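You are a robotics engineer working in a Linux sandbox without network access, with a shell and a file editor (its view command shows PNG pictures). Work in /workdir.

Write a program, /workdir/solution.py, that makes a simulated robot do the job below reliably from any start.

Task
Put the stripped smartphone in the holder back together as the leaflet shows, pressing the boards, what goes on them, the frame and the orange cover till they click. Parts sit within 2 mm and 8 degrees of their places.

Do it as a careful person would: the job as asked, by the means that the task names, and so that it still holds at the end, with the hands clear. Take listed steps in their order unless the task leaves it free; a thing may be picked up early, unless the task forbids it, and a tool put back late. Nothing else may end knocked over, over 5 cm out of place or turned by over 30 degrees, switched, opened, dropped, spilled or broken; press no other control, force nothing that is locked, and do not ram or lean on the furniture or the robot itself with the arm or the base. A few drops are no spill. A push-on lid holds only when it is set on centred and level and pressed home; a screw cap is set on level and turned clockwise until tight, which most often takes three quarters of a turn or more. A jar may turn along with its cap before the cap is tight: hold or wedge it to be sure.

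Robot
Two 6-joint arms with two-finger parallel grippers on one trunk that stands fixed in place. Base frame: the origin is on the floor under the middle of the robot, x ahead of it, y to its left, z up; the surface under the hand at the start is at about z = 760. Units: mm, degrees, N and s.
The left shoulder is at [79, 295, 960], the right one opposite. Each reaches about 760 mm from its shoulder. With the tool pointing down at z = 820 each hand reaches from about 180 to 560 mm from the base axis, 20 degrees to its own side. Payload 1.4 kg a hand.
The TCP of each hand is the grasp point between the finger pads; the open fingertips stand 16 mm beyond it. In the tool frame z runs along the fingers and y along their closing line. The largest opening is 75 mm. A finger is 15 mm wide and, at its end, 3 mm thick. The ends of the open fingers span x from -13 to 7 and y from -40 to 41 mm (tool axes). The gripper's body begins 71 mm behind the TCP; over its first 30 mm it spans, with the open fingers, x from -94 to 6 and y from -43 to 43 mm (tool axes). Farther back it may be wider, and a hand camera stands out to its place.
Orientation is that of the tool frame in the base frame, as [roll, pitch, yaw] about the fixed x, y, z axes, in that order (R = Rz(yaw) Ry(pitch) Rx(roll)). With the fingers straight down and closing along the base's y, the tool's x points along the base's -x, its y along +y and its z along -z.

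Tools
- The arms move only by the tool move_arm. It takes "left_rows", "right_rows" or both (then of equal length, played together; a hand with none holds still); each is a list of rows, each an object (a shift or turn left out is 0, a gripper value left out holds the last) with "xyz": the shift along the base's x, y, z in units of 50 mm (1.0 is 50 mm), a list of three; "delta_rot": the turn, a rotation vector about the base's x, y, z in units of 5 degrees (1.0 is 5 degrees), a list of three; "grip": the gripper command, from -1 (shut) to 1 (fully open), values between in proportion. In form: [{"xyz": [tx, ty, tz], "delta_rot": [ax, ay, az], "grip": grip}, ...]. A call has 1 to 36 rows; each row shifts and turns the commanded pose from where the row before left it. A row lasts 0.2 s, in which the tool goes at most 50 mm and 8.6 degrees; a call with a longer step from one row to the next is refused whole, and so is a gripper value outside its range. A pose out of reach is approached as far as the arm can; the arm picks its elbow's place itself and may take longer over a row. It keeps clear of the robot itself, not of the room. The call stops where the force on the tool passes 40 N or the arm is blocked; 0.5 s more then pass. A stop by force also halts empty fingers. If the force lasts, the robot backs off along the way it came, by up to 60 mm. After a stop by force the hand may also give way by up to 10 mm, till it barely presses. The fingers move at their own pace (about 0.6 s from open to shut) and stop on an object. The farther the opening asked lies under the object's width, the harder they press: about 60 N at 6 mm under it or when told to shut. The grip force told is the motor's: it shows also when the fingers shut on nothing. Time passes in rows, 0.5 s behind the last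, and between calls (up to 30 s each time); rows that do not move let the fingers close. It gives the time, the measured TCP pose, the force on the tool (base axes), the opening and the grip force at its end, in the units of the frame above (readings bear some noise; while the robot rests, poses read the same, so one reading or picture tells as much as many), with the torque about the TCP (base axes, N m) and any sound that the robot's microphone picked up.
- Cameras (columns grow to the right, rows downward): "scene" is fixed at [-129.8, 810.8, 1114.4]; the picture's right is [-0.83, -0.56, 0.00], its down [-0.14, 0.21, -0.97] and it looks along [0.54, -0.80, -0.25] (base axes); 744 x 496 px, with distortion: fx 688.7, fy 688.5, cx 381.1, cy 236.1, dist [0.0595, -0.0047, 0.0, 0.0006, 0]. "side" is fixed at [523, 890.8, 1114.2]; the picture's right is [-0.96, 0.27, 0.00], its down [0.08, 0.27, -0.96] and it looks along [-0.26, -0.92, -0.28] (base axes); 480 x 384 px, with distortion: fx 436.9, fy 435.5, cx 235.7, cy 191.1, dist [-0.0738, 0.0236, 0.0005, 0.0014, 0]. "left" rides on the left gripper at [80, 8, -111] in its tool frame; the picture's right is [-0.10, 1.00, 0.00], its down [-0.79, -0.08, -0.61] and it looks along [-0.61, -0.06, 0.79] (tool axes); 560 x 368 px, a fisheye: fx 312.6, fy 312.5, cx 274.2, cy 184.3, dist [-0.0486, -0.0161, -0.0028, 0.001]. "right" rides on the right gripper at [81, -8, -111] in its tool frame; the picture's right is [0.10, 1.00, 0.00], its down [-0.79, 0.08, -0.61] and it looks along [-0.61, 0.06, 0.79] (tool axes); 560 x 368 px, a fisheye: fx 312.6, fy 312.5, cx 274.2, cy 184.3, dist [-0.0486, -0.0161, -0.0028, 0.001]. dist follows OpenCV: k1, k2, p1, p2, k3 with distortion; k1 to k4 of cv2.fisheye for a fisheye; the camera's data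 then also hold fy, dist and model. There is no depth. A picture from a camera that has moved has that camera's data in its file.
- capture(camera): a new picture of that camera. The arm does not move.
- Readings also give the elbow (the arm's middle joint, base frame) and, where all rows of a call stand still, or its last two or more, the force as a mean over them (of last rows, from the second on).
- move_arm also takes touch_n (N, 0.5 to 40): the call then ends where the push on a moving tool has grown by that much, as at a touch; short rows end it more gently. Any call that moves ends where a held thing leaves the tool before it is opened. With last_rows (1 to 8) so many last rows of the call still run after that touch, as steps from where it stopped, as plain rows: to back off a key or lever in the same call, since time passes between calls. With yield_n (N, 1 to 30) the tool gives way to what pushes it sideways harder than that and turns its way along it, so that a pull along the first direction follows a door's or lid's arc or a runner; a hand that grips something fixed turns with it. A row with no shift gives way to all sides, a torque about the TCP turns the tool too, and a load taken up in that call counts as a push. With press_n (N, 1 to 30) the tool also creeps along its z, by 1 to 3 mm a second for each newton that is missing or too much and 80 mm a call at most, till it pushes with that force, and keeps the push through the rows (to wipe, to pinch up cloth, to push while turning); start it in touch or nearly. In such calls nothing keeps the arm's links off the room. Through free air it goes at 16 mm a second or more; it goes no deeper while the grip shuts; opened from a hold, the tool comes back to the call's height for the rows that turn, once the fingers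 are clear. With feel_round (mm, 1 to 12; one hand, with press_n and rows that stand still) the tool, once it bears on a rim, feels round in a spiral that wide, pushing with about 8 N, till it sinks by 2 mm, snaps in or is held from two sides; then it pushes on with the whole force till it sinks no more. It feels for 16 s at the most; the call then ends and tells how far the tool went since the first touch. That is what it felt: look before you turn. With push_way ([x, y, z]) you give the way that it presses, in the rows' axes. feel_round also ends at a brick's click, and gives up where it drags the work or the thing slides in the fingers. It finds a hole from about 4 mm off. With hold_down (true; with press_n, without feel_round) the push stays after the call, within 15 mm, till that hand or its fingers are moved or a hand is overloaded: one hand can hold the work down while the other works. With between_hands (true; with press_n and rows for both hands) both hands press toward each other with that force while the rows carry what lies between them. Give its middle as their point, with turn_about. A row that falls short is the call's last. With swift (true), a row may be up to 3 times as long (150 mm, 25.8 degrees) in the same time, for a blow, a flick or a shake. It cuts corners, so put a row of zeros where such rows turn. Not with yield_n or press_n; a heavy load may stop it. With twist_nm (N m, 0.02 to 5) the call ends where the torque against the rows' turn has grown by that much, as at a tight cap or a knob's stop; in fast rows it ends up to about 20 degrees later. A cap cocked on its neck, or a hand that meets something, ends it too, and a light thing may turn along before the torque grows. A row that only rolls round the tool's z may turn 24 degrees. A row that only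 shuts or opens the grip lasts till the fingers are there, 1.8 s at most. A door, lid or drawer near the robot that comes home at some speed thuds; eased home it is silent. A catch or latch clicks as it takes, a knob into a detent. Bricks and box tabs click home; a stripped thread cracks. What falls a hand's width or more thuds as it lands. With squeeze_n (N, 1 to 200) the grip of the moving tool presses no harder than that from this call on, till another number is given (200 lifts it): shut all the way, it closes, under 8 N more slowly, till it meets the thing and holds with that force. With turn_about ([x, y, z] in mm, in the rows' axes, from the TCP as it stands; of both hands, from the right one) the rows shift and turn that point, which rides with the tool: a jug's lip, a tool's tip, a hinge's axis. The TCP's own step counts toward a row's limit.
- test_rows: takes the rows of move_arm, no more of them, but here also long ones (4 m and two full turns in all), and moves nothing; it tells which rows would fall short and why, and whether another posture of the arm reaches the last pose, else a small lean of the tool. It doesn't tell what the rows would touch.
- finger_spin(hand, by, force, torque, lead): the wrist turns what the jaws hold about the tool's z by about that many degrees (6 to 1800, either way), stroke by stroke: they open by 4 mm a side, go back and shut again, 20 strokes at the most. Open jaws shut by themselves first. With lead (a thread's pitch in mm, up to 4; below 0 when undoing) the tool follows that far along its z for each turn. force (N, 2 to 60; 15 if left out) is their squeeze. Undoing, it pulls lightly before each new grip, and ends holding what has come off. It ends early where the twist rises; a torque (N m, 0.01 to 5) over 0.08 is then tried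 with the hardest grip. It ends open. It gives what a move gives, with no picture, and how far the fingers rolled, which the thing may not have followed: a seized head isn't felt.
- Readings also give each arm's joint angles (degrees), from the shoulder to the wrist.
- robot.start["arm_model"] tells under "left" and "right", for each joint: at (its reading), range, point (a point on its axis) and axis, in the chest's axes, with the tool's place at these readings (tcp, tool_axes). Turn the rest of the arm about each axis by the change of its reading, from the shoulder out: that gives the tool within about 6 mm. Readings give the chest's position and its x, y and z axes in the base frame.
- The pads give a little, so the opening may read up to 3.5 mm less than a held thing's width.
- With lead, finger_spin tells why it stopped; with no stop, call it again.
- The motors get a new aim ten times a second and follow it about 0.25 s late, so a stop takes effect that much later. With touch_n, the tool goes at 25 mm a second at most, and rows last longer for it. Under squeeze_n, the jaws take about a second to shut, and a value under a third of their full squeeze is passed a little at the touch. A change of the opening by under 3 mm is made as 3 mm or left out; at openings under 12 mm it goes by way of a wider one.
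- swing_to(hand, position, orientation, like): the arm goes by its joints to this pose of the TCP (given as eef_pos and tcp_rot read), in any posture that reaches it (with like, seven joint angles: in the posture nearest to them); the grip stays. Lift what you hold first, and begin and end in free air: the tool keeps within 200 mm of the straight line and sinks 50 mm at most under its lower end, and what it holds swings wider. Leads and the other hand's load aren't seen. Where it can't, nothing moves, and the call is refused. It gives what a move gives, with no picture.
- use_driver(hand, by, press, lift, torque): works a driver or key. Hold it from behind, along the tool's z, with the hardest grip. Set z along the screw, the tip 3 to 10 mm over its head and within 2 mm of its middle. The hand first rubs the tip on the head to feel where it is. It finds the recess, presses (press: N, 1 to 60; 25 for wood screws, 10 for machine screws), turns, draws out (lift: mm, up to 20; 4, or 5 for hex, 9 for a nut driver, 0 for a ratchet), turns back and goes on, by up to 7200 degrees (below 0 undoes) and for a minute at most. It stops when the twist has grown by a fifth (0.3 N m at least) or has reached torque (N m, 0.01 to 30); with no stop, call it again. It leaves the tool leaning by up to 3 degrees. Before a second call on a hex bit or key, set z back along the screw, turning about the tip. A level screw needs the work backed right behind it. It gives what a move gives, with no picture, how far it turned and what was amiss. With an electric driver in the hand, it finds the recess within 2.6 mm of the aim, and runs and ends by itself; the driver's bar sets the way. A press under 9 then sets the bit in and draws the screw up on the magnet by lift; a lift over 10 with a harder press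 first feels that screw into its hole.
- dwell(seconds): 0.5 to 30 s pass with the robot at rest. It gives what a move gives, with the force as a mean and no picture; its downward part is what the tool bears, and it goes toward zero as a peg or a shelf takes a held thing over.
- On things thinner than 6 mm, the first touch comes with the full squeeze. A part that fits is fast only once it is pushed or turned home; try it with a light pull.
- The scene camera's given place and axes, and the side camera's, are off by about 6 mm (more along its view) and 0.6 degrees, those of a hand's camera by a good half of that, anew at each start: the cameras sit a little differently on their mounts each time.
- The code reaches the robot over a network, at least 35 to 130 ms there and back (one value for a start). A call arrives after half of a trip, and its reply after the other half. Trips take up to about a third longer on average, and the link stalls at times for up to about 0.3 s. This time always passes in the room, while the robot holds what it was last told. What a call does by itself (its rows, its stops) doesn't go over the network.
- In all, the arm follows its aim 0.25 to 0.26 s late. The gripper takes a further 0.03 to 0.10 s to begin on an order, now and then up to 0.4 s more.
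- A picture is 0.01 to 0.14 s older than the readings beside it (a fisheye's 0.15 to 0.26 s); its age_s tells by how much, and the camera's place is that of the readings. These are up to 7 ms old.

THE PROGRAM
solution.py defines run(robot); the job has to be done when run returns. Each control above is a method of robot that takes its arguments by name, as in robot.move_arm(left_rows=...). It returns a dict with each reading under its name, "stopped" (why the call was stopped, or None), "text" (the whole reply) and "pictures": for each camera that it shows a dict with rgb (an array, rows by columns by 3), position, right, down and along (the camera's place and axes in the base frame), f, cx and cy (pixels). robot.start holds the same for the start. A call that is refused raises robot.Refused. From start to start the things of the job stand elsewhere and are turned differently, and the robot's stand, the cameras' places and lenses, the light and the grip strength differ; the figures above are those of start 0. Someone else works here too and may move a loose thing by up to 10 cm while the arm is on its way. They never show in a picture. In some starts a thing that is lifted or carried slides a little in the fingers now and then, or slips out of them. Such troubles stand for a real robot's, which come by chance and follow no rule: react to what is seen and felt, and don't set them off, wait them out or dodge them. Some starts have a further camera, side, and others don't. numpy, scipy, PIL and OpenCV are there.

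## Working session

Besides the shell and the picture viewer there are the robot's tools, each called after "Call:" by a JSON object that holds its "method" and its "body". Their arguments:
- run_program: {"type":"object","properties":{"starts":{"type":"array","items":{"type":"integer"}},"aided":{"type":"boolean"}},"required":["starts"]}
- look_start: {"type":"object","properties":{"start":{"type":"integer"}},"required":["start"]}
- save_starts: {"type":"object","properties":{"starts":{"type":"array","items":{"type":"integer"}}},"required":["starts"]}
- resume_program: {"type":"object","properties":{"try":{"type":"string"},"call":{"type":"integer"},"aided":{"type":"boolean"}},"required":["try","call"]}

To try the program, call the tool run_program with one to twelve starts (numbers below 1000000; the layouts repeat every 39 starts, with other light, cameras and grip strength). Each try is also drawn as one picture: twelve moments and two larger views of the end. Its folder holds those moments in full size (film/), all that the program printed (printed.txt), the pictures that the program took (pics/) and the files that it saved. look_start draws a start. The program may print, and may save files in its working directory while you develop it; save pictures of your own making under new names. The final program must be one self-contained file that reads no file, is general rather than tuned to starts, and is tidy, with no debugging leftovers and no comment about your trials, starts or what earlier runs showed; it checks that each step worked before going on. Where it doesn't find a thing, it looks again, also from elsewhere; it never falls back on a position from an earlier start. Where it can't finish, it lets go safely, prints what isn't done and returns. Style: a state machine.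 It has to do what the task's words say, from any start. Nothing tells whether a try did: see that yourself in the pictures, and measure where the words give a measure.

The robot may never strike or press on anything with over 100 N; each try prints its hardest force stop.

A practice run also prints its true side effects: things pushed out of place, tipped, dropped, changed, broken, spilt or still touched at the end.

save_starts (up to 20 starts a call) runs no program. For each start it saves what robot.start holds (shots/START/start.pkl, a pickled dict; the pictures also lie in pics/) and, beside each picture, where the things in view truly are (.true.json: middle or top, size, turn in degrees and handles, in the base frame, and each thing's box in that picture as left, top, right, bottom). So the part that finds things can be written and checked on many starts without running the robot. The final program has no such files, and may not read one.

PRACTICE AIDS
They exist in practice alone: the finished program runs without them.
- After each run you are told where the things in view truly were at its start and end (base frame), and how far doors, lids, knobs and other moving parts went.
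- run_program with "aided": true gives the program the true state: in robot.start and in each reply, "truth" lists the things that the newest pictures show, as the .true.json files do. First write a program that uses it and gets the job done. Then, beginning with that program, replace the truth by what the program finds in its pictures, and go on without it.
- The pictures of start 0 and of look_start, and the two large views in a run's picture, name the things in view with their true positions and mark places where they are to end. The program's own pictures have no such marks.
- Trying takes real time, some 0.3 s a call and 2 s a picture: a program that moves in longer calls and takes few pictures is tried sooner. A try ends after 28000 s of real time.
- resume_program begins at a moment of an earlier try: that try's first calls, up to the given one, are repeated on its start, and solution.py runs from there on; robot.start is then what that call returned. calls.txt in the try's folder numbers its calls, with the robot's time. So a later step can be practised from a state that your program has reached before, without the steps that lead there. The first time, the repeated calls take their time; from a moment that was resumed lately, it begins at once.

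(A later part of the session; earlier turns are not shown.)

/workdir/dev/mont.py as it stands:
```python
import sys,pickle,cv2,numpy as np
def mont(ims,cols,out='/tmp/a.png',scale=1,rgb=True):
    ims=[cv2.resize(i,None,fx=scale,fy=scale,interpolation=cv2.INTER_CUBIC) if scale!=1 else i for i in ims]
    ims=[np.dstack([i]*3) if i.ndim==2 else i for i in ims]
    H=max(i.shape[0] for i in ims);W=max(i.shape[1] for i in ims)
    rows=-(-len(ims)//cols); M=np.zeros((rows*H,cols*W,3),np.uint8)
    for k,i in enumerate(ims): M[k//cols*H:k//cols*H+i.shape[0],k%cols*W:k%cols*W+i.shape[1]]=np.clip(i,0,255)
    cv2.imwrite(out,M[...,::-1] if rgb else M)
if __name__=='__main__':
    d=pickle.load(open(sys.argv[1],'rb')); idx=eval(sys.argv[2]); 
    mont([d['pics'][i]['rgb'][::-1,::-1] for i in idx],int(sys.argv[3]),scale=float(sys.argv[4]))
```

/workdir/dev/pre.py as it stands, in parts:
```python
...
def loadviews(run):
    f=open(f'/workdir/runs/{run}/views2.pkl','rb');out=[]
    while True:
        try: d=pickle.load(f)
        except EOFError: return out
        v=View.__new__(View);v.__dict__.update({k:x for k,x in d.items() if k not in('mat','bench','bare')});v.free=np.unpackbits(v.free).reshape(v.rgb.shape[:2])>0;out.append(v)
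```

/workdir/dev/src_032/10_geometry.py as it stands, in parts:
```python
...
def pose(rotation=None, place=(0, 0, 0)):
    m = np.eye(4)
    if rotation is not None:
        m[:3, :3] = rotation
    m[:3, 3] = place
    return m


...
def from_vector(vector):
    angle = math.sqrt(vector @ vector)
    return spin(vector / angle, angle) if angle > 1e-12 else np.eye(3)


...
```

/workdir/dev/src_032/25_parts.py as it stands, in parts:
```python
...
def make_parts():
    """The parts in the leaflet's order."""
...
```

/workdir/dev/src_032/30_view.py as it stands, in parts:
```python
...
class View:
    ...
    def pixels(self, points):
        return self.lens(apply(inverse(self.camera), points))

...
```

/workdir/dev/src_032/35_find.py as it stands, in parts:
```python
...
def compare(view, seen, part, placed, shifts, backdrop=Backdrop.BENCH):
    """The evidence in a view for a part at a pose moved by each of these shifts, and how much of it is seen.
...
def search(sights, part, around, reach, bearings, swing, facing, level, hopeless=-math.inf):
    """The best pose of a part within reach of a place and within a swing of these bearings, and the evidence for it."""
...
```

```bash
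cd /workdir/dev; cat src/35_find.py
```

```text
# ---------------------------------------------------------------- finding parts

def over_mat(points):
    """How far points lie within the mat's outline (negative outside)."""
    x, y = points[..., 0], points[..., 1]
    return np.minimum(np.minimum(x - MAT[0], MAT[1] - x), np.minimum(y - MAT[2], MAT[3] - y))


def over_holder(point, margin=0.0):
    return bool(np.all(np.abs(point[:2]) < np.array(HOLDER[:2]) + margin))


class Drawing:
    """How a part at a pose looks from a place; project gives the pixels of points."""

    def __init__(self, part, placed, eye, project, margin):
        pixels = project(apply(placed, part.points))
        self.corner = np.floor(pixels.min(0)).astype(int) - margin
        self.size = np.ceil(pixels.max(0)).astype(int) + margin + 1 - self.corner
        self.fine = 3 if self.size.max() < 80 else 1
        pixels = np.rint(16 * ((pixels - self.corner + 0.5) * self.fine - 0.5)).astype(np.int32)
        self.faces = np.zeros(self.size[::-1] * self.fine, np.uint8)      # the face at each spot, counted from one
        sights = apply(inverse(placed), eye) - part.points[part.starts[:-1]]
        for face in np.flatnonzero((sights * part.normals).sum(1) > 0):
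            cv2.fillPoly(self.faces, [pixels[part.starts[face]:part.starts[face + 1]]],
                         int(face) + 1 if part.paints[face] else 0, shift=4)

    def painted(self, values, blur):
        """The picture of a row of values for each face, blurred like a camera's."""
        image = np.vstack([0 * values[0], values]).astype(np.float32)[self.faces]
        return cv2.GaussianBlur(cv2.resize(image, self.size, interpolation=cv2.INTER_AREA), (0, 0), blur)


class Backdrop(enum.Enum):
    """What a part is seen against."""
    BENCH, PHONE, ANYTHING = range(3)


def compare(view, seen, part, placed, shifts, backdrop=Backdrop.BENCH):
    """The evidence in a view for a part at a pose moved by each of these shifts, and how much of it is seen.

    It is the mean log odds of its pixels against their showing the backdrop; without one, their mean likeness.
    On the bench, pixels close round it that don't look like the bench speak against it.
    """
    middle, on_bench = apply(placed, part.middle), backdrop is Backdrop.BENCH
    centre = view.pixels(middle + np.pad(shifts, ((1, 0), (0, 3 - shifts.shape[1]))))
    scale = view.focal[0] / np.linalg.norm(middle - view.eye)
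    drawing = Drawing(part, placed, view.eye, view.pixels, round(3 * scale) + 2)
    columns, rows = (start + np.arange(size) for start, size in zip(drawing.corner, drawing.size))
    bare, plain = view.bare if on_bench else (np.full_like(view.shades, 0.7), None)
    ground, ceiling, mat = (layer.take(rows, 0, mode="clip").take(columns, 1, mode="clip") for layer in (bare, view.ceiling, view.mat))
    lit = np.clip((part.normals @ placed[2, :3] - 0.15) / 0.7, 0, 1)[:, None]
    shine = part.looks[:, 3:]
    aside = 0.19 - 0.12 * shine + (0.13 + 0.14 * shine) * cv2.mean(ground)[:3]      # the light on upright faces
    doubt = lit * (0.13 + 0.12 * shine) + (1 - lit) * 0.35 + 0.6 * lit * (1 - lit)
    image = drawing.painted(np.hstack([part.looks[:, :3] * (lit + (1 - lit) * aside), 0 * lit + 1, doubt]), 0.9)
    if over_mat(apply(placed, part.corners)).max() < 1 and over_mat(middle + unit(view.eye - middle)) > over_mat(middle):
        image *= ~mat[..., None]      # it lies behind the mat's edge
    share = image[..., 3:4]
    expected = tint(np.minimum(image[..., :3] + (1 - share) * ground, ceiling))
    slope = cv2.magnitude(*(cv2.Sobel(expected, -1, *way, ksize=1) for way in ((1, 0), (0, 1))))
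    spread = cv2.magnitude((image[..., 4:] + 0.15 * (1 - share)) * np.float32([1, 0.2, 0.14]), 0.3 * slope)
    stride = 1 + int(math.sqrt(share.sum() / 250))
    chosen = (rows[:, None] % stride == 0) & (columns % stride == 0)
    inner = chosen & (share[..., 0] > (0.4 if on_bench else 0.8))
    offsets = np.rint(centre[1:] - centre[0]).astype(int)

    def spots(where):
        v, u = np.nonzero(where)
        return np.ravel_multi_index((rows[v] + offsets[:, 1:], columns[u] + offsets[:, :1]), seen.shape, "clip")

    at = spots(inner)
    change, spread = view.tints.reshape(-1, 3).take(at, 0) - expected[inner], spread[inner]
    shown, count, clutter = seen.take(at), max(inner.sum(), 1), 0
    if backdrop is Backdrop.PHONE:      # the hand shades the phone, and the phone shines
        spread = spread * np.float32([1.5, 1, 1])
        like = 0.45 * np.log(0.1 + likeness(change, spread) / spread.prod(1) / (150 + view.usual.take(at)))
    elif on_bench:
        like = 0.45 * np.log(0.1 + likeness(change, spread) / spread.prod(1) / (150 + 3000 * plain.take(at)))
        outside = cv2.distanceTransform(np.uint8(share < 0.3), cv2.DIST_L2, 3)
        about = spots(chosen & (outside > 1.5) & (outside < 1.5 + 2.5 * scale))
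        clutter = (1.0 if part.small else 0.4) * (seen.take(about) * np.maximum(1 - 3 * plain.take(about), 0)).sum(1)
    else:
        like = likeness(change, spread)
    return ((shown * like).sum(1) - clutter) / count, shown.sum(1) / count


class Chart:
    """The whole bench from straight above, pieced together from many views."""

    CELL, ORIGIN, HEIGHT = 2.0, np.array([-226.0, -380.0]), 4.0

    def __init__(self, sights):
        x, y = np.arange(self.ORIGIN[0], 104, self.CELL), np.arange(self.ORIGIN[1], -self.ORIGIN[1], self.CELL)
        grid = np.stack(np.broadcast_arrays(x[:, None], y[None], self.HEIGHT), -1)
        total, mixed = 1e-9, 0.0
        for view, seen in sights:
            pixels = view.pixels(grid)
            layers = view.colours(pixels, np.dstack([view.tints, view.ceiling, 1 - view.bare[1]]).astype(np.float32))
            weight = view.colours(pixels, np.float32(seen)) * (200 / np.linalg.norm(grid - view.eye, axis=2)[..., None]) ** 6
            total, mixed = total + weight, mixed + weight * layers
        self.seen = total[..., 0] > 0.002
        mixed = np.float32(mixed / total)
        self.tints, self.ceiling, self.strange = mixed[..., :3], mixed[..., 3:6], mixed[..., 6] * self.seen

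    def peaks(self, scores, least, apart, count):
        """The cells with the highest scores."""
        scores, cells = scores.copy(), []
        while len(cells) < count and scores.max() > least:
            cells.append(np.unravel_index(scores.argmax(), scores.shape))
            cv2.circle(scores, tuple(map(int, cells[-1][::-1])), round(apart / self.CELL), -1.0, -1)
        return cells

    def specks(self, count):
        """Where something small may lie."""
        smooth = cv2.GaussianBlur(self.strange, (0, 0), 4 / self.CELL)
        xx, xy, yy = (cv2.Sobel(smooth, -1, *order, ksize=3) for order in ((2, 0), (1, 1), (0, 2)))
        roundness = -(xx + yy) / 2 - 0.8 * np.hypot((xx - yy) / 2, xy)
        return [self.ORIGIN + self.CELL * np.array(cell) for cell in self.peaks(roundness, 0.035, 9, count)]

    def likely_lies(self, part):
        """Where a large part may lie, and at which bearings."""
        paints, scores = {paint for paint in part.paints if paint}, []
        likes = [likeness(self.tints - tint(np.minimum(paint.rgb, self.ceiling)), (0.3, 0.06, 0.045)) for paint in paints]
        layers = [np.float32(self.seen * (2 * like + self.strange - 1.5)) for like in likes] + [-0.5 * self.strange]
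        bearings = np.arange(0, 360 / part.symmetry, 12)
        for bearing in bearings:
            drawing = Drawing(part, turn("z", bearing), 1e5 * UP, lambda points: points[:, 1::-1] / self.CELL, 4)
            masks = [drawing.painted(np.equal(part.paints, paint)[:, None], 0.3) for paint in paints]
            outside = cv2.distanceTransform(np.uint8(sum(masks) < 0.3), cv2.DIST_L2, 3)
            score = sum(cv2.filter2D(layer, -1, mask, anchor=(-drawing.corner).tolist(), borderType=cv2.BORDER_CONSTANT)
                        for layer, mask in zip(layers, masks + [np.float32((outside > 1.5) & (outside < 3.5))]))
            scores.append(score / np.sum(masks))
        return [(self.ORIGIN + self.CELL * np.array(cell), bearings[np.argmax(scores, 0)[cell]])
                for cell in self.peaks(np.max(scores, 0), -0.3, 0.7 * part.radius, 3)]


def levels_at(part, place, reach):
    """The heights of what may bear a part near a place; None stands for leaning on the mat's edge."""
    depth = over_mat(np.asarray(place))
    return ([0.0] * int(depth > -reach) + [TABLE_Z] * int(depth < reach - min(part.half))
            + [None] * int(-part.radius - reach < depth < reach) + [STAND_Z] * int(part.on_stand and depth > 0))


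def resting(part, facing, place, level):
    """The pose of a part with this rotation whose middle is over a place."""
    rotation, corners = facing[:3, :3], part.corners - part.middle
    if level is None:
        beyond = np.array([MAT[0] - place[0], place[0] - MAT[1], MAT[2] - place[1], place[1] - MAT[3]])
        outward = np.array([[-1, 0, 0], [1, 0, 0], [0, -1, 0], [0, 1, 0]])[beyond.argmax()]
        extent, thickness, tilt = (corners @ rotation.T @ outward).max(), (corners @ rotation[2]).max(), 0.0
        for _ in range(4):
            tilt = min(50 * DEG, math.atan2(-TABLE_Z, beyond.max() + extent * math.cos(tilt) - thickness * math.sin(tilt)))
        rotation, level = spin(np.cross(UP, outward), tilt) @ rotation, TABLE_Z
    return shift(place[0], place[1], level - (corners @ rotation[2]).min()) @ pose(rotation) @ shift(*-part.middle)


@dataclass
class Find:
    score: float
    pose: np.ndarray
    level: float


def sights_of(views, hidden):
    """Each view with the pixels in which it shows the bench, and not one of these things."""
    return [(view, view.free & view.bench & ~view.behind(hidden)) for view in views]


def best_sights(sights, part, place, count=3):
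    ring = np.array([[place[0] + x, place[1] + y, 3.0] for x, y in itertools.product(np.linspace(-0.6, 0.6, 3) * part.radius, repeat=2)])
    merits = [view.shows(view.pixels(ring), seen).mean() * (200 / np.linalg.norm(view.eye - ring[4])) ** 2 for view, seen in sights]
    return [sights[i] for i in np.argsort(merits)[::-1][:count] if merits[i] > 0.25 * max(merits) > 0]


def search(sights, part, around, reach, bearings, swing, facing, level, hopeless=-math.inf):
    """The best pose of a part within reach of a place and within a swing of these bearings, and the evidence for it."""
    step = np.clip(min(part.half) / 3, 1.4, 4)
    spread = step * np.arange(-(reach // step), reach // step + 1)
    shifts = np.stack(np.meshgrid(spread, spread), -1).reshape(-1, 2)
    fine = np.stack(np.meshgrid(*[np.linspace(-1, 1, 5)] * 2), -1).reshape(-1, 2)
    around = np.array(around[:2], float)
    for some, slack in ((1 + 2 * part.long, 0.4), (2, 0.2), (4, 0)):
        poses = [resting(part, turn("z", bearing) @ facing, around, level) for bearing in bearings]
        scores, shares = np.array([np.sum([compare(*sight, part, placed, shifts) for sight in sights[:some]], axis=0)
                                   for placed in poses]).swapaxes(0, 1)
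        scores /= np.maximum(shares, 0.8)
        bonus = 0.1 * part.on_stand * np.cos(part.symmetry * DEG * np.array([[heading(placed)] for placed in poses]))
        scores += bonus
        i, j = np.unravel_index(scores.argmax(), scores.shape)
        around += shifts[j]
        found = Find(scores[i, j], shift(*shifts[j]) @ poses[i], level)
        if found.score < hopeless - slack:
            break
        bearings, shifts = bearings[i] + swing * np.array([-0.67, 0, 0.67]), step * fine
        step, swing = step / 2.5, swing / 3
    if len(sights) > 1 and found.score > hopeless - 0.25:      # each view may be a little off
        shifts = 1.8 * fine
        scores, shares = np.array([compare(*sight, part, found.pose, shifts) for sight in sights[:4]]).swapaxes(0, 1)
        best = np.arange(len(scores)), (scores - 0.025 * (shifts ** 2).sum(1)).argmax(1)
        found.score = (scores - 0.025 * (shifts ** 2).sum(1))[best].sum() / max(shares[best].sum(), 0.8) + bonus[i, 0]
    depth = over_mat(around)
    if level == 0 and depth < -1.5 or level is None and depth > 2.5 or level == TABLE_Z and depth > 2 - min(*part.half, part.height / 2):
        found.score -= 0.3      # it couldn't lie so
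    return found


def search_lies(sights, part, place, bearing, least, prejudice):
    """The best way for a part to lie near a place; the plain ways are preferred, upright by so much."""
    best, reach = Find(least, None, None), 5 if part.small else 10
    for facing, level in itertools.product(part.facings(prejudice < math.inf), levels_at(part, place, reach) if sights else []):
        span = 360 / part.symmetry if abs(facing[2, 2]) > 0.5 else 360
        bearings, swing = (np.arange(0, span, 30), 15) if part.small else (bearing + np.array([-6, 0, 6]), 3)
        find = search(sights, part, place, reach, bearings, swing, facing, level, best.score)
        find.score -= (prejudice if facing[2, 2] < 0.5 else 0) + min(0.08, prejudice) * (level is None)
        find.score -= 0.2 * (part.on_stand and level != STAND_Z)
        if DEBUG > 1: print("     ", part.name, place, facing[2, :3], level, round(find.score, 2))  # dev
        best = max(best, find, key=lambda f: f.score)
    return best


def silhouette(part, placed):
    """A part's corners, with a margin."""
    return apply(placed, part.corners + np.sign(part.corners - part.middle) * [1, 1, 0.4] * (1.2 + part.radius / 30))


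def on_stand(part, placed):
    return part.on_stand and bool(abs(placed[2, 3] - STAND_Z) < 1)


SURVEY_ROUNDS = ((0.6, False, math.inf), (0.45, True, math.inf), (-0.4, True, 0.15))


def take_stock(views, parts, hidden, shunned, rounds, near=None):
    """Finds these parts in the views, anywhere or near a place; shunned are (part, place) pairs that have proved wrong.

    Each round has the least score that counts, whether small parts are sought, and the prejudice for upright ones.
    """
    found, hidden = {}, list(hidden)
    for least, small, prejudice in rounds:
        missing = [part for part in parts if part not in found and (small or not part.small)]
        if not missing:
            continue
        sights, offers = sights_of(views, hidden), []
        chart = Chart(sights)
        specks = [(place, 0) for place in chart.specks(len(missing) + 7)]
        for part in missing:
            lies = specks if part.small else chart.likely_lies(part)
            if near is not None:
                lies = [lie for lie in lies if np.linalg.norm(lie[0] - near) < 15] or [(near, 0)] * int(part.small)
            for place, bearing in lies:
                find = search_lies(best_sights(sights, part, place), part, place, bearing, least, prejudice)
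                find.score -= 0.3 * sum(other is part and np.linalg.norm(place - at) < 10 for other, at in shunned)
                if DEBUG and find.pose is not None: print(prejudice, part.name, place, round(find.score, 2), find.level, find.pose[2, :3])  # dev
                offers += [(find, part)] * int(find.score > least)
        for find, part in sorted(offers, key=lambda offer: -offer[0].score):
            plumb = apply(find.pose, part.middle) + np.outer(np.arange(-9, 10), UP)
            if part not in found and all(gap_to(plumb, [(other.pose, p.blocks)]) > 1 for p, other in found.items()):
                found[part] = find
                hidden += [silhouette(part, find.pose)] + [apply(find.pose, part.stand_corners)] * on_stand(part, find.pose)
    return found


DEBUG, DUMP = False, []  # dev


def fit_part(views, part, start, information, reaches=(3, 2, 1.5), expected=None):
    sights = [(view, part.edges_from(apply(inverse(start), view.eye))) for view in views]
    return fit_edges(sights, start, information, reaches, expected)


def lying(placed, rise, tilt):
    """Information matrix of a part that lies on something, with its height and tilt known so well."""
    to_outer = np.kron(np.eye(2), placed[:3, :3])
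    return to_outer.T @ certainty((2, 2, rise), (tilt, tilt, 8)) @ to_outer


def lies_flat(placed):
    return np.abs(placed[2, :3]).max() > math.cos(1.5 * DEG)


def lies_plainly(part, placed):
    """Upright and, if it is small, clear of the mat's edge."""
    return placed[2, 2] > math.cos(1.5 * DEG) and (not part.small or over_mat(placed[:3, 3]) > 6)


def fit_lying(views, part, start):
    """The pose of a part on the bench, from a rough one."""
    if not lies_flat(start):
        return fit_part(views, part, start, lying(start, 1.2, 8 if part.small else 3), (4, 3, 2, 1.5)).pose
    flat = fit_part(views, part, start, lying(start, 0.03, 0.05))
    free = flat if part.small else fit_part(views, part, flat.pose, lying(start, 2, 3), (6, 4, 2.5, 1.5))
    return free.pose if free.matched > 1.15 * flat.matched + 5 else flat.pose


def resemblance(views, part, placed):
    """From 0 to 1: how well the pictures' colours match those of a part at a pose."""
    like, seen = np.sum([compare(view, view.free, part, placed, np.zeros((1, 2)), Backdrop.ANYTHING) for view in views], axis=0)[:, 0]
    return like / (seen + 1e-6)


def best_fit(views, part, expected, information, nudges):
    """The best of several edge fits, begun at these shifts from where a part is expected."""
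    fits = [fit_part(views, part, expected @ shift(*nudge), information, (2.5, 1.5, 1.5), expected) for nudge in nudges]
    for fit in fits:
        fit.resemblance = resemblance(views, part, fit.pose)
    return max(fits, key=lambda f: (f.share + 0.1) * (f.resemblance + 0.1) * (1 - 0.01 * apart(expected, f.pose)[0] ** 2))


def blur(view, point):
    """How much less surely a view tells a point's x and y than a steep one does."""
    sight = unit(view.eye - point)
    return 1 + max(0.0, 0.7 / sight[2] - 1) * np.abs(unit(sight[:2]))


def evidence_on_phone(views, part, placed, shifts=np.zeros((1, 3))):
    scores, shares = np.sum([compare(view, view.free, part, placed, shifts, Backdrop.PHONE) for view in views], axis=0)
    return scores / np.maximum(shares, 0.8)


def find_on_phone(views, part, expected, reach=9.0):
    """A part that lies as expected on the phone, or within reach of there and a little higher; gives its pose and a score."""
    step, swing = np.clip(min(part.half) / 3, 1.3, 3), min(15, 120 / part.radius)
    spread = step * np.arange(-(reach // step), reach // step + 1)
    shifts = np.array(list(itertools.product(spread, spread, (0, 1.2, 2.4, 4))))
    bearings = [bearing for bearing in swing * np.arange(-3, 4) if -180 < bearing * part.symmetry <= 180]
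    poses = [expected @ turn("z", bearing) for bearing in bearings]
    scores = np.array([evidence_on_phone(views, part, placed, shifts) for placed in poses])
    starts = [expected]
    for _ in range(3):
        i, j = np.unravel_index(scores.argmax(), scores.shape)
        starts.append(shift(*shifts[j]) @ poses[i])
        scores[max(i - 1, 0):i + 2, np.linalg.norm(shifts - shifts[j], axis=1) < 1.5 * step] = -math.inf
    fits = [fit_part(views, part, start, certainty(1.5, min(8, 100 / part.radius)), (3, 2, 1.5, 1.5)) for start in starts]
    fits.append(fit_part(views, part, expected, certainty((0.3, 0.3, 0.05), (0.1, 0.1, min(2, 15 / part.radius))), (2, 1.5, 1.5)))
    scores = np.array([evidence_on_phone(views, part, fit.pose)[0] + fit.share for fit in fits])
    favoured = scores[-1] + (0.22 if part.small else 0.08) * (not part.clicks) > scores.max()      # a free fit always matches a little better
    log("  fits", scores, tw(inverse(expected) @ fits[scores.argmax()].pose))  # dev
    return fits[-1 if favoured else scores.argmax()].pose, scores.max()
```

```bash
cd /workdir/dev; for d in ../runs/02[5-9]* ../runs/03*; do [ -f $d/log.txt ] && awk -v n=$(basename $d) '/^== /{on=($3=="link")} on&&/landed|sight|pressed|rubbed|^== (PRESS|RUB|EXAMINE|PICK)/{s=$0; gsub(/ +/," ",s); sub(/ t [0-9.]+ cpu.*/,"",s); sub(/ link strip/,"",s); sub(/landed [0-9]+ \[[^]]*\]/,"L",s); sub(/pressed \[[^]]*\]/,"P",s); o=o s} END{if(o)print n, substr(o,1,520)}' $d/log.txt; done | sed 's/== PICK//; s/\[ /[/g' | tail -32
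```

```text
027_start117  L -> [-1.99 1.88 -0.3 ] yaw -0.1 L -> [0.15 0.31 -0.3 ] yaw -0.1 P False [-1.42 -2.28 -6.17] P False [-3.44 -1.45 -10.3 ] L -> [-0.52 -0.41 -0.3 ] yaw -0.2 P False [-0.46 -1.36 -5.94] P False [-2.47 -0.78 -9.98]== PRESS P False [-1.56 -0.76 -2.16] P False [-3.44 0.03 -5.44]== EXAMINE== EXAMINE
027_start131  L -> [0.55 -0.01 1.77] yaw -0.1 P False [-5.85 -3.03 -6.78] P False [-8.02 -4.34 -12.05] L -> [0.5 0.68 1.7 ] yaw -0.0 P False [-4.82 -3.87 -6.8 ] P False [-6.34 -4.86 -10.6 ]== PRESS P True [-0.82 -1.72 0.89]
027_start137 == EXAMINE== PICK== EXAMINE== PICK L -> [0.43 -1. 2.44] yaw -0.2 P True [-4.53 3.92 -6.04]
027_start141 == EXAMINE== PICK== EXAMINE== PICK L -> [0.85 -0.42 4.06] yaw -0.4 P False [-1.53 -0.98 -2.53] P False [-4.29 1.69 -9.19] L -> [-0.33 -0.54 2.24] yaw -0.1 P False [-2.35 -1.74 -3.89] P False [-3.08 -0.33 -6.62]== PRESS P True [0.41 1.34 1.14]
027_start143  L -> [-0.23 -0.3 1.34] yaw 0.1 P False [-4.6 3.38 -3.12] P False [-6.96 4.9 -8.36] L -> [-0.36 -0.56 0.92] yaw -0.0 P False [-4.9 4.15 -3.71] P False [-6.89 5.5 -8.98]== PRESS P True [-2.64 1.51 2.02]
029_start156  L -> [-0.27 -0.76 2.05] yaw -0.1== PRESS P True [-0.31 -0.42 -0.16]
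029_start162  L -> [-0.16 0.14 2.27] yaw 0.2== PRESS P True [-0.18 -0.21 2.16]
029_start167 == EXAMINE== EXAMINE== EXAMINE== EXAMINE
029_start169 == EXAMINE== EXAMINE== PICK L -> [0.36 -0.15 1.91] yaw -0.1== PRESS P True [-2.26 1.91 2.32]== PRESS P True [-1.53 0.66 2.01]== PRESS P False [-2.17 2.83 2.58] P False [-5.4 4.13 -3.85]
029_start170  L -> [0.54 0.33 2.64] yaw 0.4== PRESS P True [0.39 -0.66 1.27]
029_start174  L -> [-0.23 0.04 1.23] yaw -0.0== PRESS P True [0.42 0.92 5.31]== PRESS P True [-2.76 -0.12 4.89]
029_start178  L -> [0.71 0.16 3.03] yaw -0.1== PRESS P True [1.04 0.19 4.89]
029_start182  L -> [-0.68 -0.62 2.06] yaw -0.0== PRESS P True [-3.5 1.38 2.42]
029_start186 == EXAMINE== PICK== EXAMINE== EXAMINE== PICK== EXAMINE
029_start194  L -> [0.33 0.89 1.75] yaw 0.1== PRESS P True [-6.3 -4.46 -1.38]
032_start196  sight headphone module score 0.84 [-0.38 0.28 0.02 -0.01 0.01 -0.09] sight selfie camera score 1.19 [-0.35 0.09 0.04 -0. -0. 0.17] sight earpiece score 1.10 [0.18 0.3 0.02 0. 0.01 0.18] sight vibration motor score 0.78 [-0.06 0.2 0.04 -0.01 -0. -0. ] L -> [0.62 -0.44 2.92] yaw 0.0 sight score 0.67 [-0.07 -0.18 1.26 -0.36 3.61 -0.2 ]== PRESS P True [-3.62 0.27 -0.57]
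032_start197  sight headphone module score 0.68 [0.4 -0.11 0.02 0.01 -0. -0.59] sight selfie camera score 0.54 [-0.18 0.31 3.38 -0.24 10.1 -0.01] sight headphone module score 0.66 [0.31 -0.07 0.02 0.01 -0.01 0.48] sight earpiece score 1.01 [0.33 -0.23 0. -0. 0.01 -0.81] sight vibration motor score 0.79 [-0.39 0.12 0.04 -0. -0. -0. ] sight selfie camera score 0.53 [-0.83 0.34 3.41 -0.83 12.77 0.97]
032_start198  sight headphone module score 0.48 [0.14 -0.04 -0.01 -0. -0.01 0.16] sight selfie camera score 0.97 [0.18 0.11 0.03 -0. -0.01 -0.32] sight earpiece score 0.97 [-0.01 0.36 0.01 -0.01 0. 0.25] sight vibration motor score 0.67 [-0.12 0.04 0.01 0. -0.01 -0. ]== EXAMINE== PICK L -> [0.13 -0.38 2.87] yaw -0.0 sight score 0.98 [-0.09 -1.01 1.38 0.26 1.37 0.2 ]== PRESS P True [-4.11 -2.43 -0.15]
032_start199  sight headphone module score 0.89 [0.47 0.03 0. -0. 0.01 0.01] sight selfie camera score 1.29 [0.45 0.18 0.04 -0. 0. -1.05] sight earpiece score 1.29 [0.41 0.08 0.02 0. 0.01 0.13] sight vibration motor score 0.74 [0.39 0.36 0.02 -0.01 0.01 -0. ] L -> [-0.52 0.72 0.65] yaw 0.1 sight score 0.33 [-0.88 -0.75 1.38 0.36 3.71 0.32]== PRESS P True [-2.13 1.35 2.22] sight score 0.52 [-0.17 -0.78 1.11 -0.08 1.15 1.26]== PRESS P True [-4.06 1.04 1.73]
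032_start200  sight headphone module score 0.69 [-0.28 0.57 -0.02 0. -0.01 -0.28] sight selfie camera score 1.13 [0.16 0.47 0.05 -0.01 -0.01 -0.06] sight earpiece score 1.07 [0.16 0.29 -0.01 -0. 0.01 -0.12] sight vibration motor score 0.66 [-0.34 0.59 0.04 -0.01 -0.01 0. ] L -> [0.79 -0.03 2.29] yaw 0.1 sight score 0.67 [0.5 -0.77 0.87 0.07 -5.01 0.22]== PRESS P True [-1.23 1.01 -0.57] sight score 1.03 [-0.03 -0.33 1.19 -0.52 1.41 3.13]== PRESS P True [-3.99 -1.33 0.89]
032_start201  sight headphone module score 1.05 [0. 0.11 0.05 -0. -0. -0. ] sight selfie camera score 1.28 [0.06 -0.23 0.06 0. 0. 0.2 ] sight earpiece score 1.14 [0.07 0.09 0.02 -0. -0. 0.61] sight vibration motor score 0.91 [0.08 0.19 0.05 -0. 0. -0. ] L -> [-0.2 -0.29 2.02] yaw -0.1 sight score 0.47 [-0.43 -0.34 1.44 0.35 2.48 0.01]== PRESS P True [0.88 -0.07 2.01]
032_start202  sight selfie camera score 1.25 [0.31 0.52 0.06 -0. 0. -0.53] sight earpiece score 1.15 [-1.34 0.27 1.28 0.04 9.95 -1.43] sight selfie camera score 1.30 [0.45 0.44 0.06 -0.01 0. -0.06] sight vibration motor score 0.77 [0.38 0.61 0.03 -0.01 0. 0. ] sight headphone module score 0.80 [0.35 0.11 0.02 -0.01 -0. -0.05] sight earpiece score 1.07 [0.26 0.2 0.01 -0. 0. -0.47] L -> [-0.17 0.28 2.62] yaw 0.1 sight score 0.69 [-0.47 -0.12 1.27 -0.32 3.26 0.04]== PRESS P True [-1.18 -0.29 -1.41]
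032_start203  sight headphone module score 0.60 [0.4 0.18 0.02 -0.01 -0. -0.36] sight selfie camera score 1.04 [0.48 0.43 0.06 0. 0. 0.65] sight earpiece score 0.86 [-0.16 0.54 0. -0. 0. 0.32] sight vibration motor score 0.51 [0.08 0.49 0.01 -0.01 -0. 0. ]== EXAMINE L -> [1.38 0.85 2.17] yaw 0.2 L -> [1.13 0.79 2.12] yaw 0.3 sight score 0.73 [0.99 0.85 1.15 -0.15 3.48 1.02]== EXAMINE== EXAMINE== EXAMINE== EXAMINE
032_start204  sight headphone module score 0.81 [0.15 -0.37 0.03 0. 0. -0.08] sight selfie camera score 1.23 [0.16 -0.33 0.05 0.01 -0. 0.41] sight earpiece score 1.20 [0.28 -0.16 0.04 -0. 0.01 1. ] sight vibration motor score 0.80 [0.26 0.09 0.03 0. 0.01 0. ] L -> [0.27 0.18 1.73] yaw 0.0 sight score 0.66 [0.02 -0.59 0.89 0.28 -3.12 -0.13]== PRESS P True [-2.19 1.58 0.99]
032_start205  sight headphone module score 0.78 [0.37 -0.25 0.01 0.01 0. -0.27] sight selfie camera score 1.05 [0.61 0.24 0.04 0. 0.01 0.21] sight earpiece score 0.99 [0.19 -0.26 0.02 0. 0. -0.46] sight vibration motor score 0.90 [-0.48 0.31 0.05 -0. -0. 0. ] L -> [0.46 0.44 2.73] yaw -0.1 sight score 1.04 [-0.34 0.15 1.31 -0.1 1.27 -0.68]== PRESS P True [-5.15 -2. -0.23]
032_start206  sight headphone module score 1.02 [-0.28 0.44 0.04 -0. -0.01 0.47] sight selfie camera score 1.27 [-0.14 0.28 0.05 0. -0. 0.55] sight earpiece score 1.08 [-0.33 0.39 0.03 -0. -0. 0.26] sight vibration motor score 0.86 [0.27 0.94 0.03 -0.01 0. 0. ] L -> [0.31 -0.49 3.12] yaw 0.2 sight score 0.68 [0.32 -0.4 0.95 0.21 -5.66 -0.33]== PRESS P True [-1.81 0.87 0.62]
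032_start207  sight headphone module score 0.48 [-0.36 0.24 -0.03 0.01 -0.01 -0.57] sight selfie camera score 0.97 [-0.17 0.29 0.02 -0. -0.01 -1.48] sight earpiece score 0.97 [-0.05 0.17 -0. -0. 0. 0.27] sight vibration motor score 0.55 [-0.22 0.92 0.03 -0.01 -0.01 0. ] L -> [0.11 0.54 2.51] yaw -0.4 sight score 0.79 [0.51 -0.44 0.82 -0.02 -5.04 -0.9 ]== PRESS P True [-2.74 -1.33 -1.38]
```

```bash
cd /workdir/dev; ./lg 032_start205 "PLAN connector" 22 | cut -c1-180; echo; grep -h -A12 "== PICK connector" ../runs/032*/log.txt | grep -E "held share|shut|missed" | sed 's/  */ /g' | head -50
```

```text
== PLAN connector clip t 914.7
 hold ('left', 0, -90, 1) -3.4 (0, 0) False
== PICK connector clip t 914.7
 spot 0.92 [-0.46 -0.3 0. 0. 0. 0. ]
 near share 0.62 like 0.42 [0.01 -0.47 0. -0. -0. 0.67]
 near share 0.64 like 0.44 [0.14 0.09 0. -0. 0. -0.34]
 at grasp 2 [0.39 -1.52 0.84 0.19 0.2 -0.16] [53.14 58.86 57.91 55.23 84.49 -33.21]
 held share 0.38 like 0.36 [-0.25 -0.03 3.54 0.58 -0.34 -0.59]
 shut -0.8 out -3.58 1.0
 near share 0.62 like 0.33 [0.21 -0.64 0. -0. 0. -3.98]
 at grasp 10 [0.6 -0.31 -1.56 -0.77 -0.08 -4.02] [53.06 57.66 59.73 54.52 84.5 -33.18]
 missed -29.8 22.4 stopped in row 2 (left hand): the held thing left the tool; the commanded pose is now the measured one
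== RECOVER connector clip t 954.2
== EXAMINE connector clip t 956.0
 not here [-99.83 -75.05 8.61]
== SURVEY connector clip t 965.6
 found rear cover 1.69 0.0 [-10. -246. 0. 0. 0. 0.]
 found mid frame 1.52 0.0 [-108. 274. 0. 0. 0. -112.]
 found connector clip -0.21 -6.0 [-224.3 282.27 -6. 0. 0. 90.68]
== PLAN connector clip t 1000.9
== EXAMINE connector clip t 1000.9
 not here [-224.3 282.27 -4.2 ]

 held share 0.62 like 0.54 [-0.37 0.02 1.27 -0.33 -0.52 -1.33]
 shut -0.7 out 0.26 1.0
 held share 0.67 like 0.65 [-0.13 -0.14 -0.17 0.33 -0.33 -0.49]
 held share 0.83 like 0.09 [-0.19 -0.1 -0.27 0.44 -0.06 -0.32]
 shut -0.6 out 1.69 1.0
 held share 0.62 like 0.10 [-0.02 -0.03 0.02 -0.53 0.01 -0.35]
 held share 0.62 like 0.54 [-0.13 -0.03 1.46 0.36 -0.76 -1.94]
 shut -0.9 out -0.95 1.0
 held share 0.75 like 0.51 [-0.27 -0.01 0.6 -0.17 0.1 0.22]
 shut -0.7 out 0.19 1.0
 held share 0.83 like 0.10 [-0.07 -0.08 -1.41 0.61 0.02 -0.07]
 shut -0.6 out 1.86 1.0
 held share 0.72 like 0.11 [ 0.09 -0.02 -0.58 -0.28 0.11 -0.28]
 held share 0.68 like 0.56 [-0.26 -0.01 2.44 0.31 0.45 -0.96]
 shut -0.7 out -1.46 1.0
 held share 0.77 like 0.62 [-0.4 0.02 0.41 -0.34 -0.38 0.7 ]
 shut -0.7 out 0.62 1.0
 held share 0.80 like 0.19 [-0.22 -0.08 0.78 -0.12 -0.15 -0.71]
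 shut -0.8 out 1.09 1.0
 held share 0.78 like 0.23 [ 0.54 -0.06 -0.03 -0.05 -0.07 -0.34]
 held share 0.64 like 0.28 [-0.23 0.06 1.89 0.26 -0.38 1.59]
 shut -0.7 out -0.21 1.0
 held share 0.76 like 0.24 [-0.14 0.05 0.96 -0.22 0.26 -1.04]
 shut -0.7 out 0.78 1.0
 held share 0.64 like 0.68 [ 0.05 0.03 1.44 -0.38 -0.49 1.09]
 shut -0.8 out -0.36 1.0
 held share 0.65 like 0.66 [ 0.06 -0. 1.18 0.07 -0.26 0.44]
 shut -0.8 out 0.12 1.0
 held share 0.38 like 0.36 [-0.25 -0.03 3.54 0.58 -0.34 -0.59]
 shut -0.8 out -3.58 1.0
 missed -29.8 22.4 stopped in row 2 (left hand): the held thing left the tool; the commanded pose is now the measured one
 held share 0.66 like 0.39 [-0.2 -0.01 1.35 -1.33 -0.09 -0.21]
 shut -0.7 out -1.22 1.0
 held share 0.68 like 0.40 [-0.08 -0.02 2.07 -0.44 0.43 1.29]
 shut -0.7 out -1.03 1.0
 held share 0.82 like 0.09 [-0.27 0.09 -0.93 -0.32 -0.03 0.13]
 shut -0.7 out 2.56 1.0
 held share 0.68 like 0.09 [-0.01 0.03 -0.44 0.45 0.07 0.21]
```

```bash
cd /workdir/dev; grep -n "found sim\|LAY_DOWN\|hold " ../runs/032_start207/log.txt | sed 's/  */ /g' | head -40 | cut -c1-150; ./lg 032_start207 "PLAN sim" 45 | cut -c1-170
```

```text
10: found sim reader 1.19 6.8 [-150. 15.46 6.8 0. 0. 0. ]
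21: hold ('left', 0, -90, 4) 0.7 (0, 0) False
35:== LAY_DOWN headphone module t 89.2 cpu 40
39: hold ('left', 0, 90, -3) -2.4 (0, 0) False
64: hold ('left', 0, 90, -2) -1.8 (0, 0) False
88: hold ('left', 0, -90, 3) -3.4 (0, 0) [-170. -20. 0. 0. -0. 90.01]
96:== LAY_DOWN earpiece t 260.2 cpu 52
100: hold ('left', 1, 0, 3) -0.9 (0, 0) False
126: hold ('right', 1, 0, 0) -7.3 (0, 0) [-170. -20. 0. 0. 0. 0.]
134:== LAY_DOWN vibration motor t 366.7 cpu 60
138: hold ('right', 0, -90, -3) -1.8 (0, 0) False
179:== LAY_DOWN vibration motor t 563.0 cpu 65
183: hold ('right', 1, 0, 3) -1.2 (0, 0) False
187: hold ('right', 1, 0, 3) -1.2 (0, 0) False
228: hold ('right', 1, 0, 3) -2.1 (6.15, -7.9) False
253: hold ('left', 0, 90, -3) -3.7 (0, 0.1) False
286: hold ('left', 1, 0, 4) -0.2 (0, 0) False
294: hold ('right', 0, 90, -21) 20.5 (0, 0) [-150.93 -21.6 7.55 -87.76 23.51 -23.51]
302:== LAY_DOWN sim reader t 911.8 cpu 92
309: hold ('right', 0, -90, -14) 20.5 (0, 0) [-150. -21.85 7.55 -90.01 0. -0. ]
320:== LAY_DOWN sim reader t 983.3 cpu 103
327: hold ('right', 0, 90, -21) 20.5 (0, 0) [-150.93 -21.6 7.55 -87.76 23.51 -23.51]
335:== LAY_DOWN sim reader t 1034.5 cpu 112
342: hold ('left', 0, 90, -14) 20.5 (0, 0) [-169.07 41.6 7.55 87.76 -23.51 -23.51]
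350:== LAY_DOWN sim reader t 1092.8 cpu 122
357: hold ('left', 0, 90, -21) 20.6 (0, 0) [-149.07 -18.4 7.55 -29.58 -110.41 110.41]
365:== LAY_DOWN sim reader t 1146.5 cpu 133
372: hold ('right', 0, -90, -14) 20.6 (0, 0) [-150. -21.85 7.55 -90.01 0. -0. ]
381:== LAY_DOWN sim reader t 1198.7 cpu 144
388: hold ('right', 0, 90, -21) 20.5 (0, 0) [-150.93 -21.6 7.55 -87.76 23.51 -23.51]
396:== LAY_DOWN sim reader t 1252.1 cpu 156
403: hold ('left', 0, 90, -14) 20.6 (0, 0) [-169.07 41.6 7.55 87.76 -23.51 -23.51]
411:== LAY_DOWN sim reader t 1311.5 cpu 167
418: hold ('left', 0, -90, -21) 20.5 (0, 0) [-149.07 -18.4 7.55 87.76 -23.51 -23.51]
422: hold ('left', 0, 90, -14) 20.6 (0, 0) [-169.07 41.6 7.55 87.76 -23.51 -23.51]
433: hold ('left', 1, 0, 3) -0.7 (0, 0) False
445: hold ('right', 0, 90, -5) -0.7 (0, 0) [-150. -20. 0. 0. -0. 30.]
453:== LAY_DOWN shield can t 1468.0 cpu 195
460: hold ('right', 1, 0, 3) -0.5 (0, 0) False
512: hold ('left', 1, 0, 4) -0.2 (0, 0) False
== PLAN sim reader t 836.8
 hold ('left', 1, 0, 4) -0.2 (0, 0) False
== PICK sim reader t 836.8
 spot -0.72 [-6.33 0. 0. 0. 0. -2.68]
== EXAMINE sim reader t 843.7
 examined sim reader 1.00 0.0 [-151.67 -36.65 3.7 31.18 177.29 0. ]
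== EXAMINE sim reader t 855.1
 examined sim reader 1.19 0.0 [-151.93 -36.44 3.7 147.41 103.32 0. ]
== PLAN sim reader t 871.9
 hold ('right', 0, 90, -21) 20.5 (0, 0) [-150.93 -21.6 7.55 -87.76 23.51 -23.51]
== PICK sim reader t 871.9
 spot 1.43 [4.49 -1.03 -0. -0. -0. -4.02]
 near share 0.82 like 0.78 [0.64 -0.07 -0. -0. 0. 0.13]
 near share 0.90 like 0.72 [-0.64 0.91 -0. -0. -0. -0.24]
 at grasp 10 [0.55 -0.98 -1.2 -0.59 1.74 0. ] [54.57 39.91 113.78 13.28 122.66 -109.8 ]
 held share 0.96 like 0.32 [0. 0.48 -2.86 -0.45 0.01 -0.03]
 shut -0.9 out -2.48 2.1
== LAY_DOWN sim reader t 911.8
 opened 9.9 0.1 [-0.09 0.19 0.1 ] {'snap': 2, 'pop': 0}
== PLAN sim reader t 939.0
== EXAMINE sim reader t 939.0
 examined sim reader 1.35 0.0 [-147.53 -17.28 3.7 41.49 175.17 0. ]
== PLAN sim reader t 953.5
 hold ('right', 0, -90, -14) 20.5 (0, 0) [-150. -21.85 7.55 -90.01 0. -0. ]
== PICK sim reader t 953.5
 spot 1.38 [-0.08 0.78 -0. -0. -0. -2.68]
 (bench share 0.42 174.48 call 673 )
 near share 0.96 like 0.60 [-0.58 0.47 -0. -0. 0. 0.17]
 (bench share 0.43 180.25 call 678 )
 near share 0.91 like 0.57 [1.07 1.43 -0. -0.01 0. -0.84]
 at grasp 4 [0.83 -1.17 -1.96 0.73 0.02 1.09] [33.29 30.97 120.6 -10.49 71.68 -21.28]
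 (bench share 0.44 184.01 call 680 )
 held share 0.74 like 0.60 [-0.02 0.01 -1.75 0.1 -0.36 -0.2 ]
 shut -1.3 out -4.55 2.1
== LAY_DOWN sim reader t 983.3
 opened 9.9 0.0 [-0.09 0.19 0.1 ] {'snap': 2, 'pop': 0}
== PLAN sim reader t 998.9
== EXAMINE sim reader t 998.9
 examined sim reader 1.40 0.0 [-150.44 -13.28 3.7 179.94 5.26 0. ]
== PLAN sim reader t 1010.1
 hold ('right', 0, 90, -21) 20.5 (0, 0) [-150.93 -21.6 7.55 -87.76 23.51 -23.51]
== PICK sim reader t 1010.1
 spot 2.0 [0.52 -1.05 0. -0. -0. 2.68]
 near share 0.99 like 0.74 [0.09 0.08 -0. 0. -0. -0.26]
 near share 0.94 like 0.80 [-0.04 0.12 -0. -0. -0. -0.09]
```

```bash
cd /workdir/dev; cat pre.py; cat > when.py <<'EOF'
"""when.py RUN part : evidence of the part at its first surveyed pose in each view"""
from pre import *
import re
run,name=sys.argv[1:3]
part=[p for p in make_parts() if p.name.startswith(name)][0]
line=[l for l in open(f'/workdir/runs/{run}/log.txt') if 'found '+part.name in l][0]
t=np.array(re.search(r'\[(.*)\]',line).group(1).split(),float);P0=pose(from_vector(t[3:]*DEG),t[:3])
for v in loadviews(run):
    try: e,s=compare(v,v.free,part,P0,np.array(list(itertools.product((-1.5,0,1.5),repeat=2))))
    except Exception as x: continue
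    if s.max()>.6 and np.linalg.norm(v.eye-P0[:3,3])<330: print(v.n,f'{e.max():.2f}',end=' | ')
EOF
python when.py 032_start207 sim | cut -c1-1500
```

```text
import sys; sys.path.insert(0,'/workdir/dev')
import devrun,pickle,time
from truth import truth
S=devrun.load(); globals().update({k:v for k,v in S.__dict__.items() if not k.startswith('__')})
np.set_printoptions(precision=2,suppress=True,linewidth=200)
_f={}
def P(*a):
    if 'log' not in _f: _f['log']=open('log.txt','w')
    print(*[round(x,2) if isinstance(x,float) else x for x in a],file=_f['log'],flush=True)
def tw(m): return to_twist(m)*[1,1,1,57.3,57.3,57.3]
OUT=[]
def flush(n=0):
    if 'v' not in _f: _f['v']=open('views2.pkl','wb')
    while len(OUT)>n: v=OUT.pop(0);pickle.dump({k:x for k,x in v.__dict__.items() if k not in('tints','fit','free','bare','shades','ceiling','mat','bench','usual')}|{'free':np.packbits(v.free),'share':v.fit.share,'matched':v.fit.matched},_f['v'])
    _f['v'].flush()
def keep(v,job):
    v.tag=(job.arm.name,job.part and job.part.name);v.n=getattr(v,'n',job.robot.n);v.held=job.held if job.arm.gripped else None;v.mount=job.arm.mount;OUT.append(v);flush(3)
    if v.fit.share<.45: P('  (bench share',v.fit.share,v.fit.matched,'call',v.n,')')
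S.log,S.keep,S.tw,S.time,S.DEV_CHECK=P,keep,tw,time,False
def loadviews(run):
    f=open(f'/workdir/runs/{run}/views2.pkl','rb');out=[]
    while True:
        try: d=pickle.load(f)
        except EOFError: return out
        v=View.__new__(View);v.__dict__.update({k:x for k,x in d.items() if k not in('mat','bench','bare')});v.free=np.unpackbits(v.free).reshape(v.rgb.shape[:2])>0;out.append(v)
```

```bash
cd /workdir/dev; cat > when.py <<'EOF'
"""when.py RUN part : evidence of the part at its first surveyed pose in each view"""
from pre import *
import re
run,name=sys.argv[1:3]
part=[p for p in make_parts() if p.name.startswith(name)][0]
line=[l for l in open(f'/workdir/runs/{run}/log.txt') if 'found '+part.name in l][0]
t=np.array(re.search(r'\[(.*)\]',line).group(1).split(),float);P0=pose(from_vector(t[3:]*DEG),t[:3])
for v in loadviews(run):
    px=v.pixels(P0[:3,3])
    if not(0<px[0]<560 and 0<px[1]<368) or np.linalg.norm(v.eye-P0[:3,3])>330: continue
    e,s=compare(v,v.free,part,P0,np.array(list(itertools.product((-1.5,0,1.5),repeat=2))))
    if s.max()>.6: print(v.n,f'{e.max():.2f}',end=' | ')
EOF
python when.py 032_start207 sim 2>&1| cut -c1-1500; cat rn.py; cat vs.py
```

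```text
27 1.11 | 27 1.19 | 30 0.10 | 32 -0.26 | 36 -0.26 | 38 -0.27 | 42 0.47 | 51 1.29 | 54 1.08 | 58 1.08 | 60 1.10 | 64 1.10 | 70 0.99 | 75 1.02 | 81 1.01 | 84 0.97 | 89 1.03 | 93 0.93 | 95 0.97 | 113 1.08 | 116 1.11 | 121 1.07 | 126 1.07 | 137 1.08 | 140 0.98 | 145 1.08 | 160 0.84 | 171 0.87 | 175 0.69 | 179 0.42 | 181 0.37 | 185 0.32 | 187 0.29 | 221 0.80 | 224 0.96 | 227 0.85 | 231 0.69 | 233 -0.62 | 236 -0.82 | 254 -0.97 | 265 -0.97 | 267 -0.97 | 272 -0.87 | 275 -0.87 | 278 -0.60 | 283 -0.42 | 290 -0.87 | 326 -0.85 | 378 -0.70 | 383 -0.37 | 391 -0.79 | 396 -0.69 | 404 -0.89 | 406 -0.90 | 409 -0.91 | 412 -0.93 | 414 -0.93 | 470 -0.89 | 478 -0.88 | 575 -0.91 | 580 -0.93 | 589 -0.89 | 599 -0.90 | 602 -0.91 | 609 -0.93 | 611 -0.92 | 613 -0.97 | 615 -0.90 | 617 -0.93 | 619 -0.94 | 621 -0.88 | 624 -0.96 | 628 -0.97 | 639 -0.96 | 641 -0.96 | 645 -0.56 | 661 -0.87 | 663 -0.95 | 665 -0.89 | 667 -0.91 | 683 -0.97 | 691 -0.96 | 693 -0.85 | 695 -0.92 | 697 -0.97 | 699 -0.98 | 703 -0.96 | 705 -0.97 | 708 -0.55 | 715 -0.86 | 717 -0.94 | 719 -0.90 | 722 -0.95 | 726 -0.93 | 728 -0.85 | 730 -0.77 | 733 -0.96 | 741 -0.97 | 743 -0.92 | 745 -0.89 | 747 -0.65 | 750 -0.97 | 755 -0.96 | 757 -0.97 | 760 -0.91 | 768 -0.93 | 770 -0.94 | 772 -0.91 | 775 -0.65 | 784 -0.97 | 791 -0.97 | 793 -0.86 | 795 -0.94 | 797 -0.97 | 800 -0.98 | 803 -0.97 | 805 -0.97 | 808 -0.80 | 816 -0.88 | 818 -0.88 | 820 -0.95 | 823 -0.90 | 826 -0.91 | 829 -0.79 | 831 -0.88 | 834 -0.96 | 844 -0.96 | 846 -0.91 | 848 -0.89 | 850 -
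"""rn.py RUN n0 n1: calls by number, with the aim's summed shift"""
import sys,numpy as np,devrun
np.set_printoptions(precision=1,suppress=True,linewidth=200)
run,n0,n1=sys.argv[1],int(sys.argv[2]),int(sys.argv[3])
for n,(name,kw,r) in enumerate(devrun.records(run)):
    if n<n0: continue
    if n>n1: break
    if name!='move_arm': print(n,name[:3],end=' | ');continue
    a='left' if 'left_rows' in kw else 'right';rows=kw[a+'_rows']
    if 'refused' in r: print(n,r);continue
    print(n,r['t'],a[0],len(rows),'' if 'grip' not in rows[0] else f"g{(rows[0]['grip']+1)*37.5:.1f}",kw.get('squeeze_n',''),'d',50*np.sum([x['xyz'] for x in rows],0),np.array(r[a+'_eef_pos']),np.array(r[a+'_joint angles'])[[0,1,3,4,5,6]],'F',np.array(r[a+'_force']),'w',r[a+'_width'],r[a+'_grasp_force'],(r['stopped'] or '')[:70],r.get('heard') or '')
"""vs.py RUN n n .. [RUN n ..]: the middle of the views with these call numbers"""
from pre import *
from mont import mont
ims=[];full='-f' in sys.argv
for a in sys.argv[1:]:
    if a=='-f': continue
    if 'start' in a: V={v.n:v for v in loadviews(a)};continue
    im=V[int(a)].rgb;im=cv2.resize(im,None,fx=.8,fy=.8,interpolation=cv2.INTER_AREA) if full else cv2.resize(im[95:275,160:385],None,fx=2,fy=2,interpolation=cv2.INTER_CUBIC)
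    im=np.clip(im*1.3,0,255).astype(np.uint8);cv2.putText(im,a,(2,13),0,.5,(255,255,0),1);ims.append(im)
mont(ims,4)
```

```bash
cd /workdir/dev; python rn.py 032_start207 222 237 | cut -c1-230; python vs.py -f 032_start207 224 227 231 233 236 254
```

```text
222 349.2 l 17   d [-286.9  279.1  162.3] [ 272.2  338.8 1003. ] [-10.5  -3.2 102.3  80.1  89.7  -0.6] F [-1.   0.2 -0.8] w 74.9 0.0  
223 353.9 r 20 g19.8  d [ 153.7  350.6 -194.1] [422.6  10.8 804.6] [37.2 62.3 49.9 65.9 89.5 38.4] F [-4.5 -3.  -0.1] w 19.8 0.0  
224 cap | 225 356.2 r 7   d [ -0.9   4.5 -13.2] [422.1  14.1 788. ] [38.4 65.2 48.  64.5 89.6 26.6] F [ 3.8  2.5 -1.6] w 19.8 0.0  
226 357.4 r 3   d [-0.5  0.6  1.6] [422.3  14.7 792. ] [38.5 64.5 48.3 64.4 89.6 26.5] F [1.3 1.1 0.1] w 19.8 0.0  
227 cap | 228 358.7 r 3   d [-0.1  1.6 -7.3] [421.2  16.6 786.6] [38.8 65.2 48.2 63.9 89.6 26.1] F [3.6 2.8 0. ] w 19.8 0.0  
229 359.9 r 3   d [ 0.5 -0.4 -2. ] [422.3  16.8 785.4] [38.7 65.2 48.5 63.4 89.6 26.1] F [1.8 0.7 0.8] w 19.8 0.0  
230 361.0 r 3   d [-0.3 -0.5 -1.2] [421.6  16.4 783.9] [38.7 65.6 48.1 63.7 89.6 26.1] F [3.4 3.3 0.9] w 19.8 0.1  
231 cap | 232 363.6 r 7 g0.0 45.0 d [0. 0. 0.] [422.7  17.4 784.5] [38.8 65.5 48.1 63.5 89.6 26.1] F [5.2 4.1 0.6] w 8.6 40.4  
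233 cap | 234 366.7 r 8   d [ 2.3  2.5 23.9] [425.3  19.7 810.4] [38.8 64.7 43.7 68.2 89.6 26.1] F [-7.8 -6.6 -0.4] w 8.3 40.4  
235 369.2 r 9   d [-39.6 -46.3  -6.8] [383.9 -25.3 804.5] [36.6 47.2 78.3 51.9 89.7 37.4] F [-4.6 -1.9  1. ] w 8.3 40.9  
236 cap | 237 371.0 r 4   d [  6.9  -3.8 -16. ] [390.2 -31.2 784.9] [35.5 49.7 78.5 49.6 89.8 36.7] F [2.5 3.  0.4] w 8.3 40.8  
```

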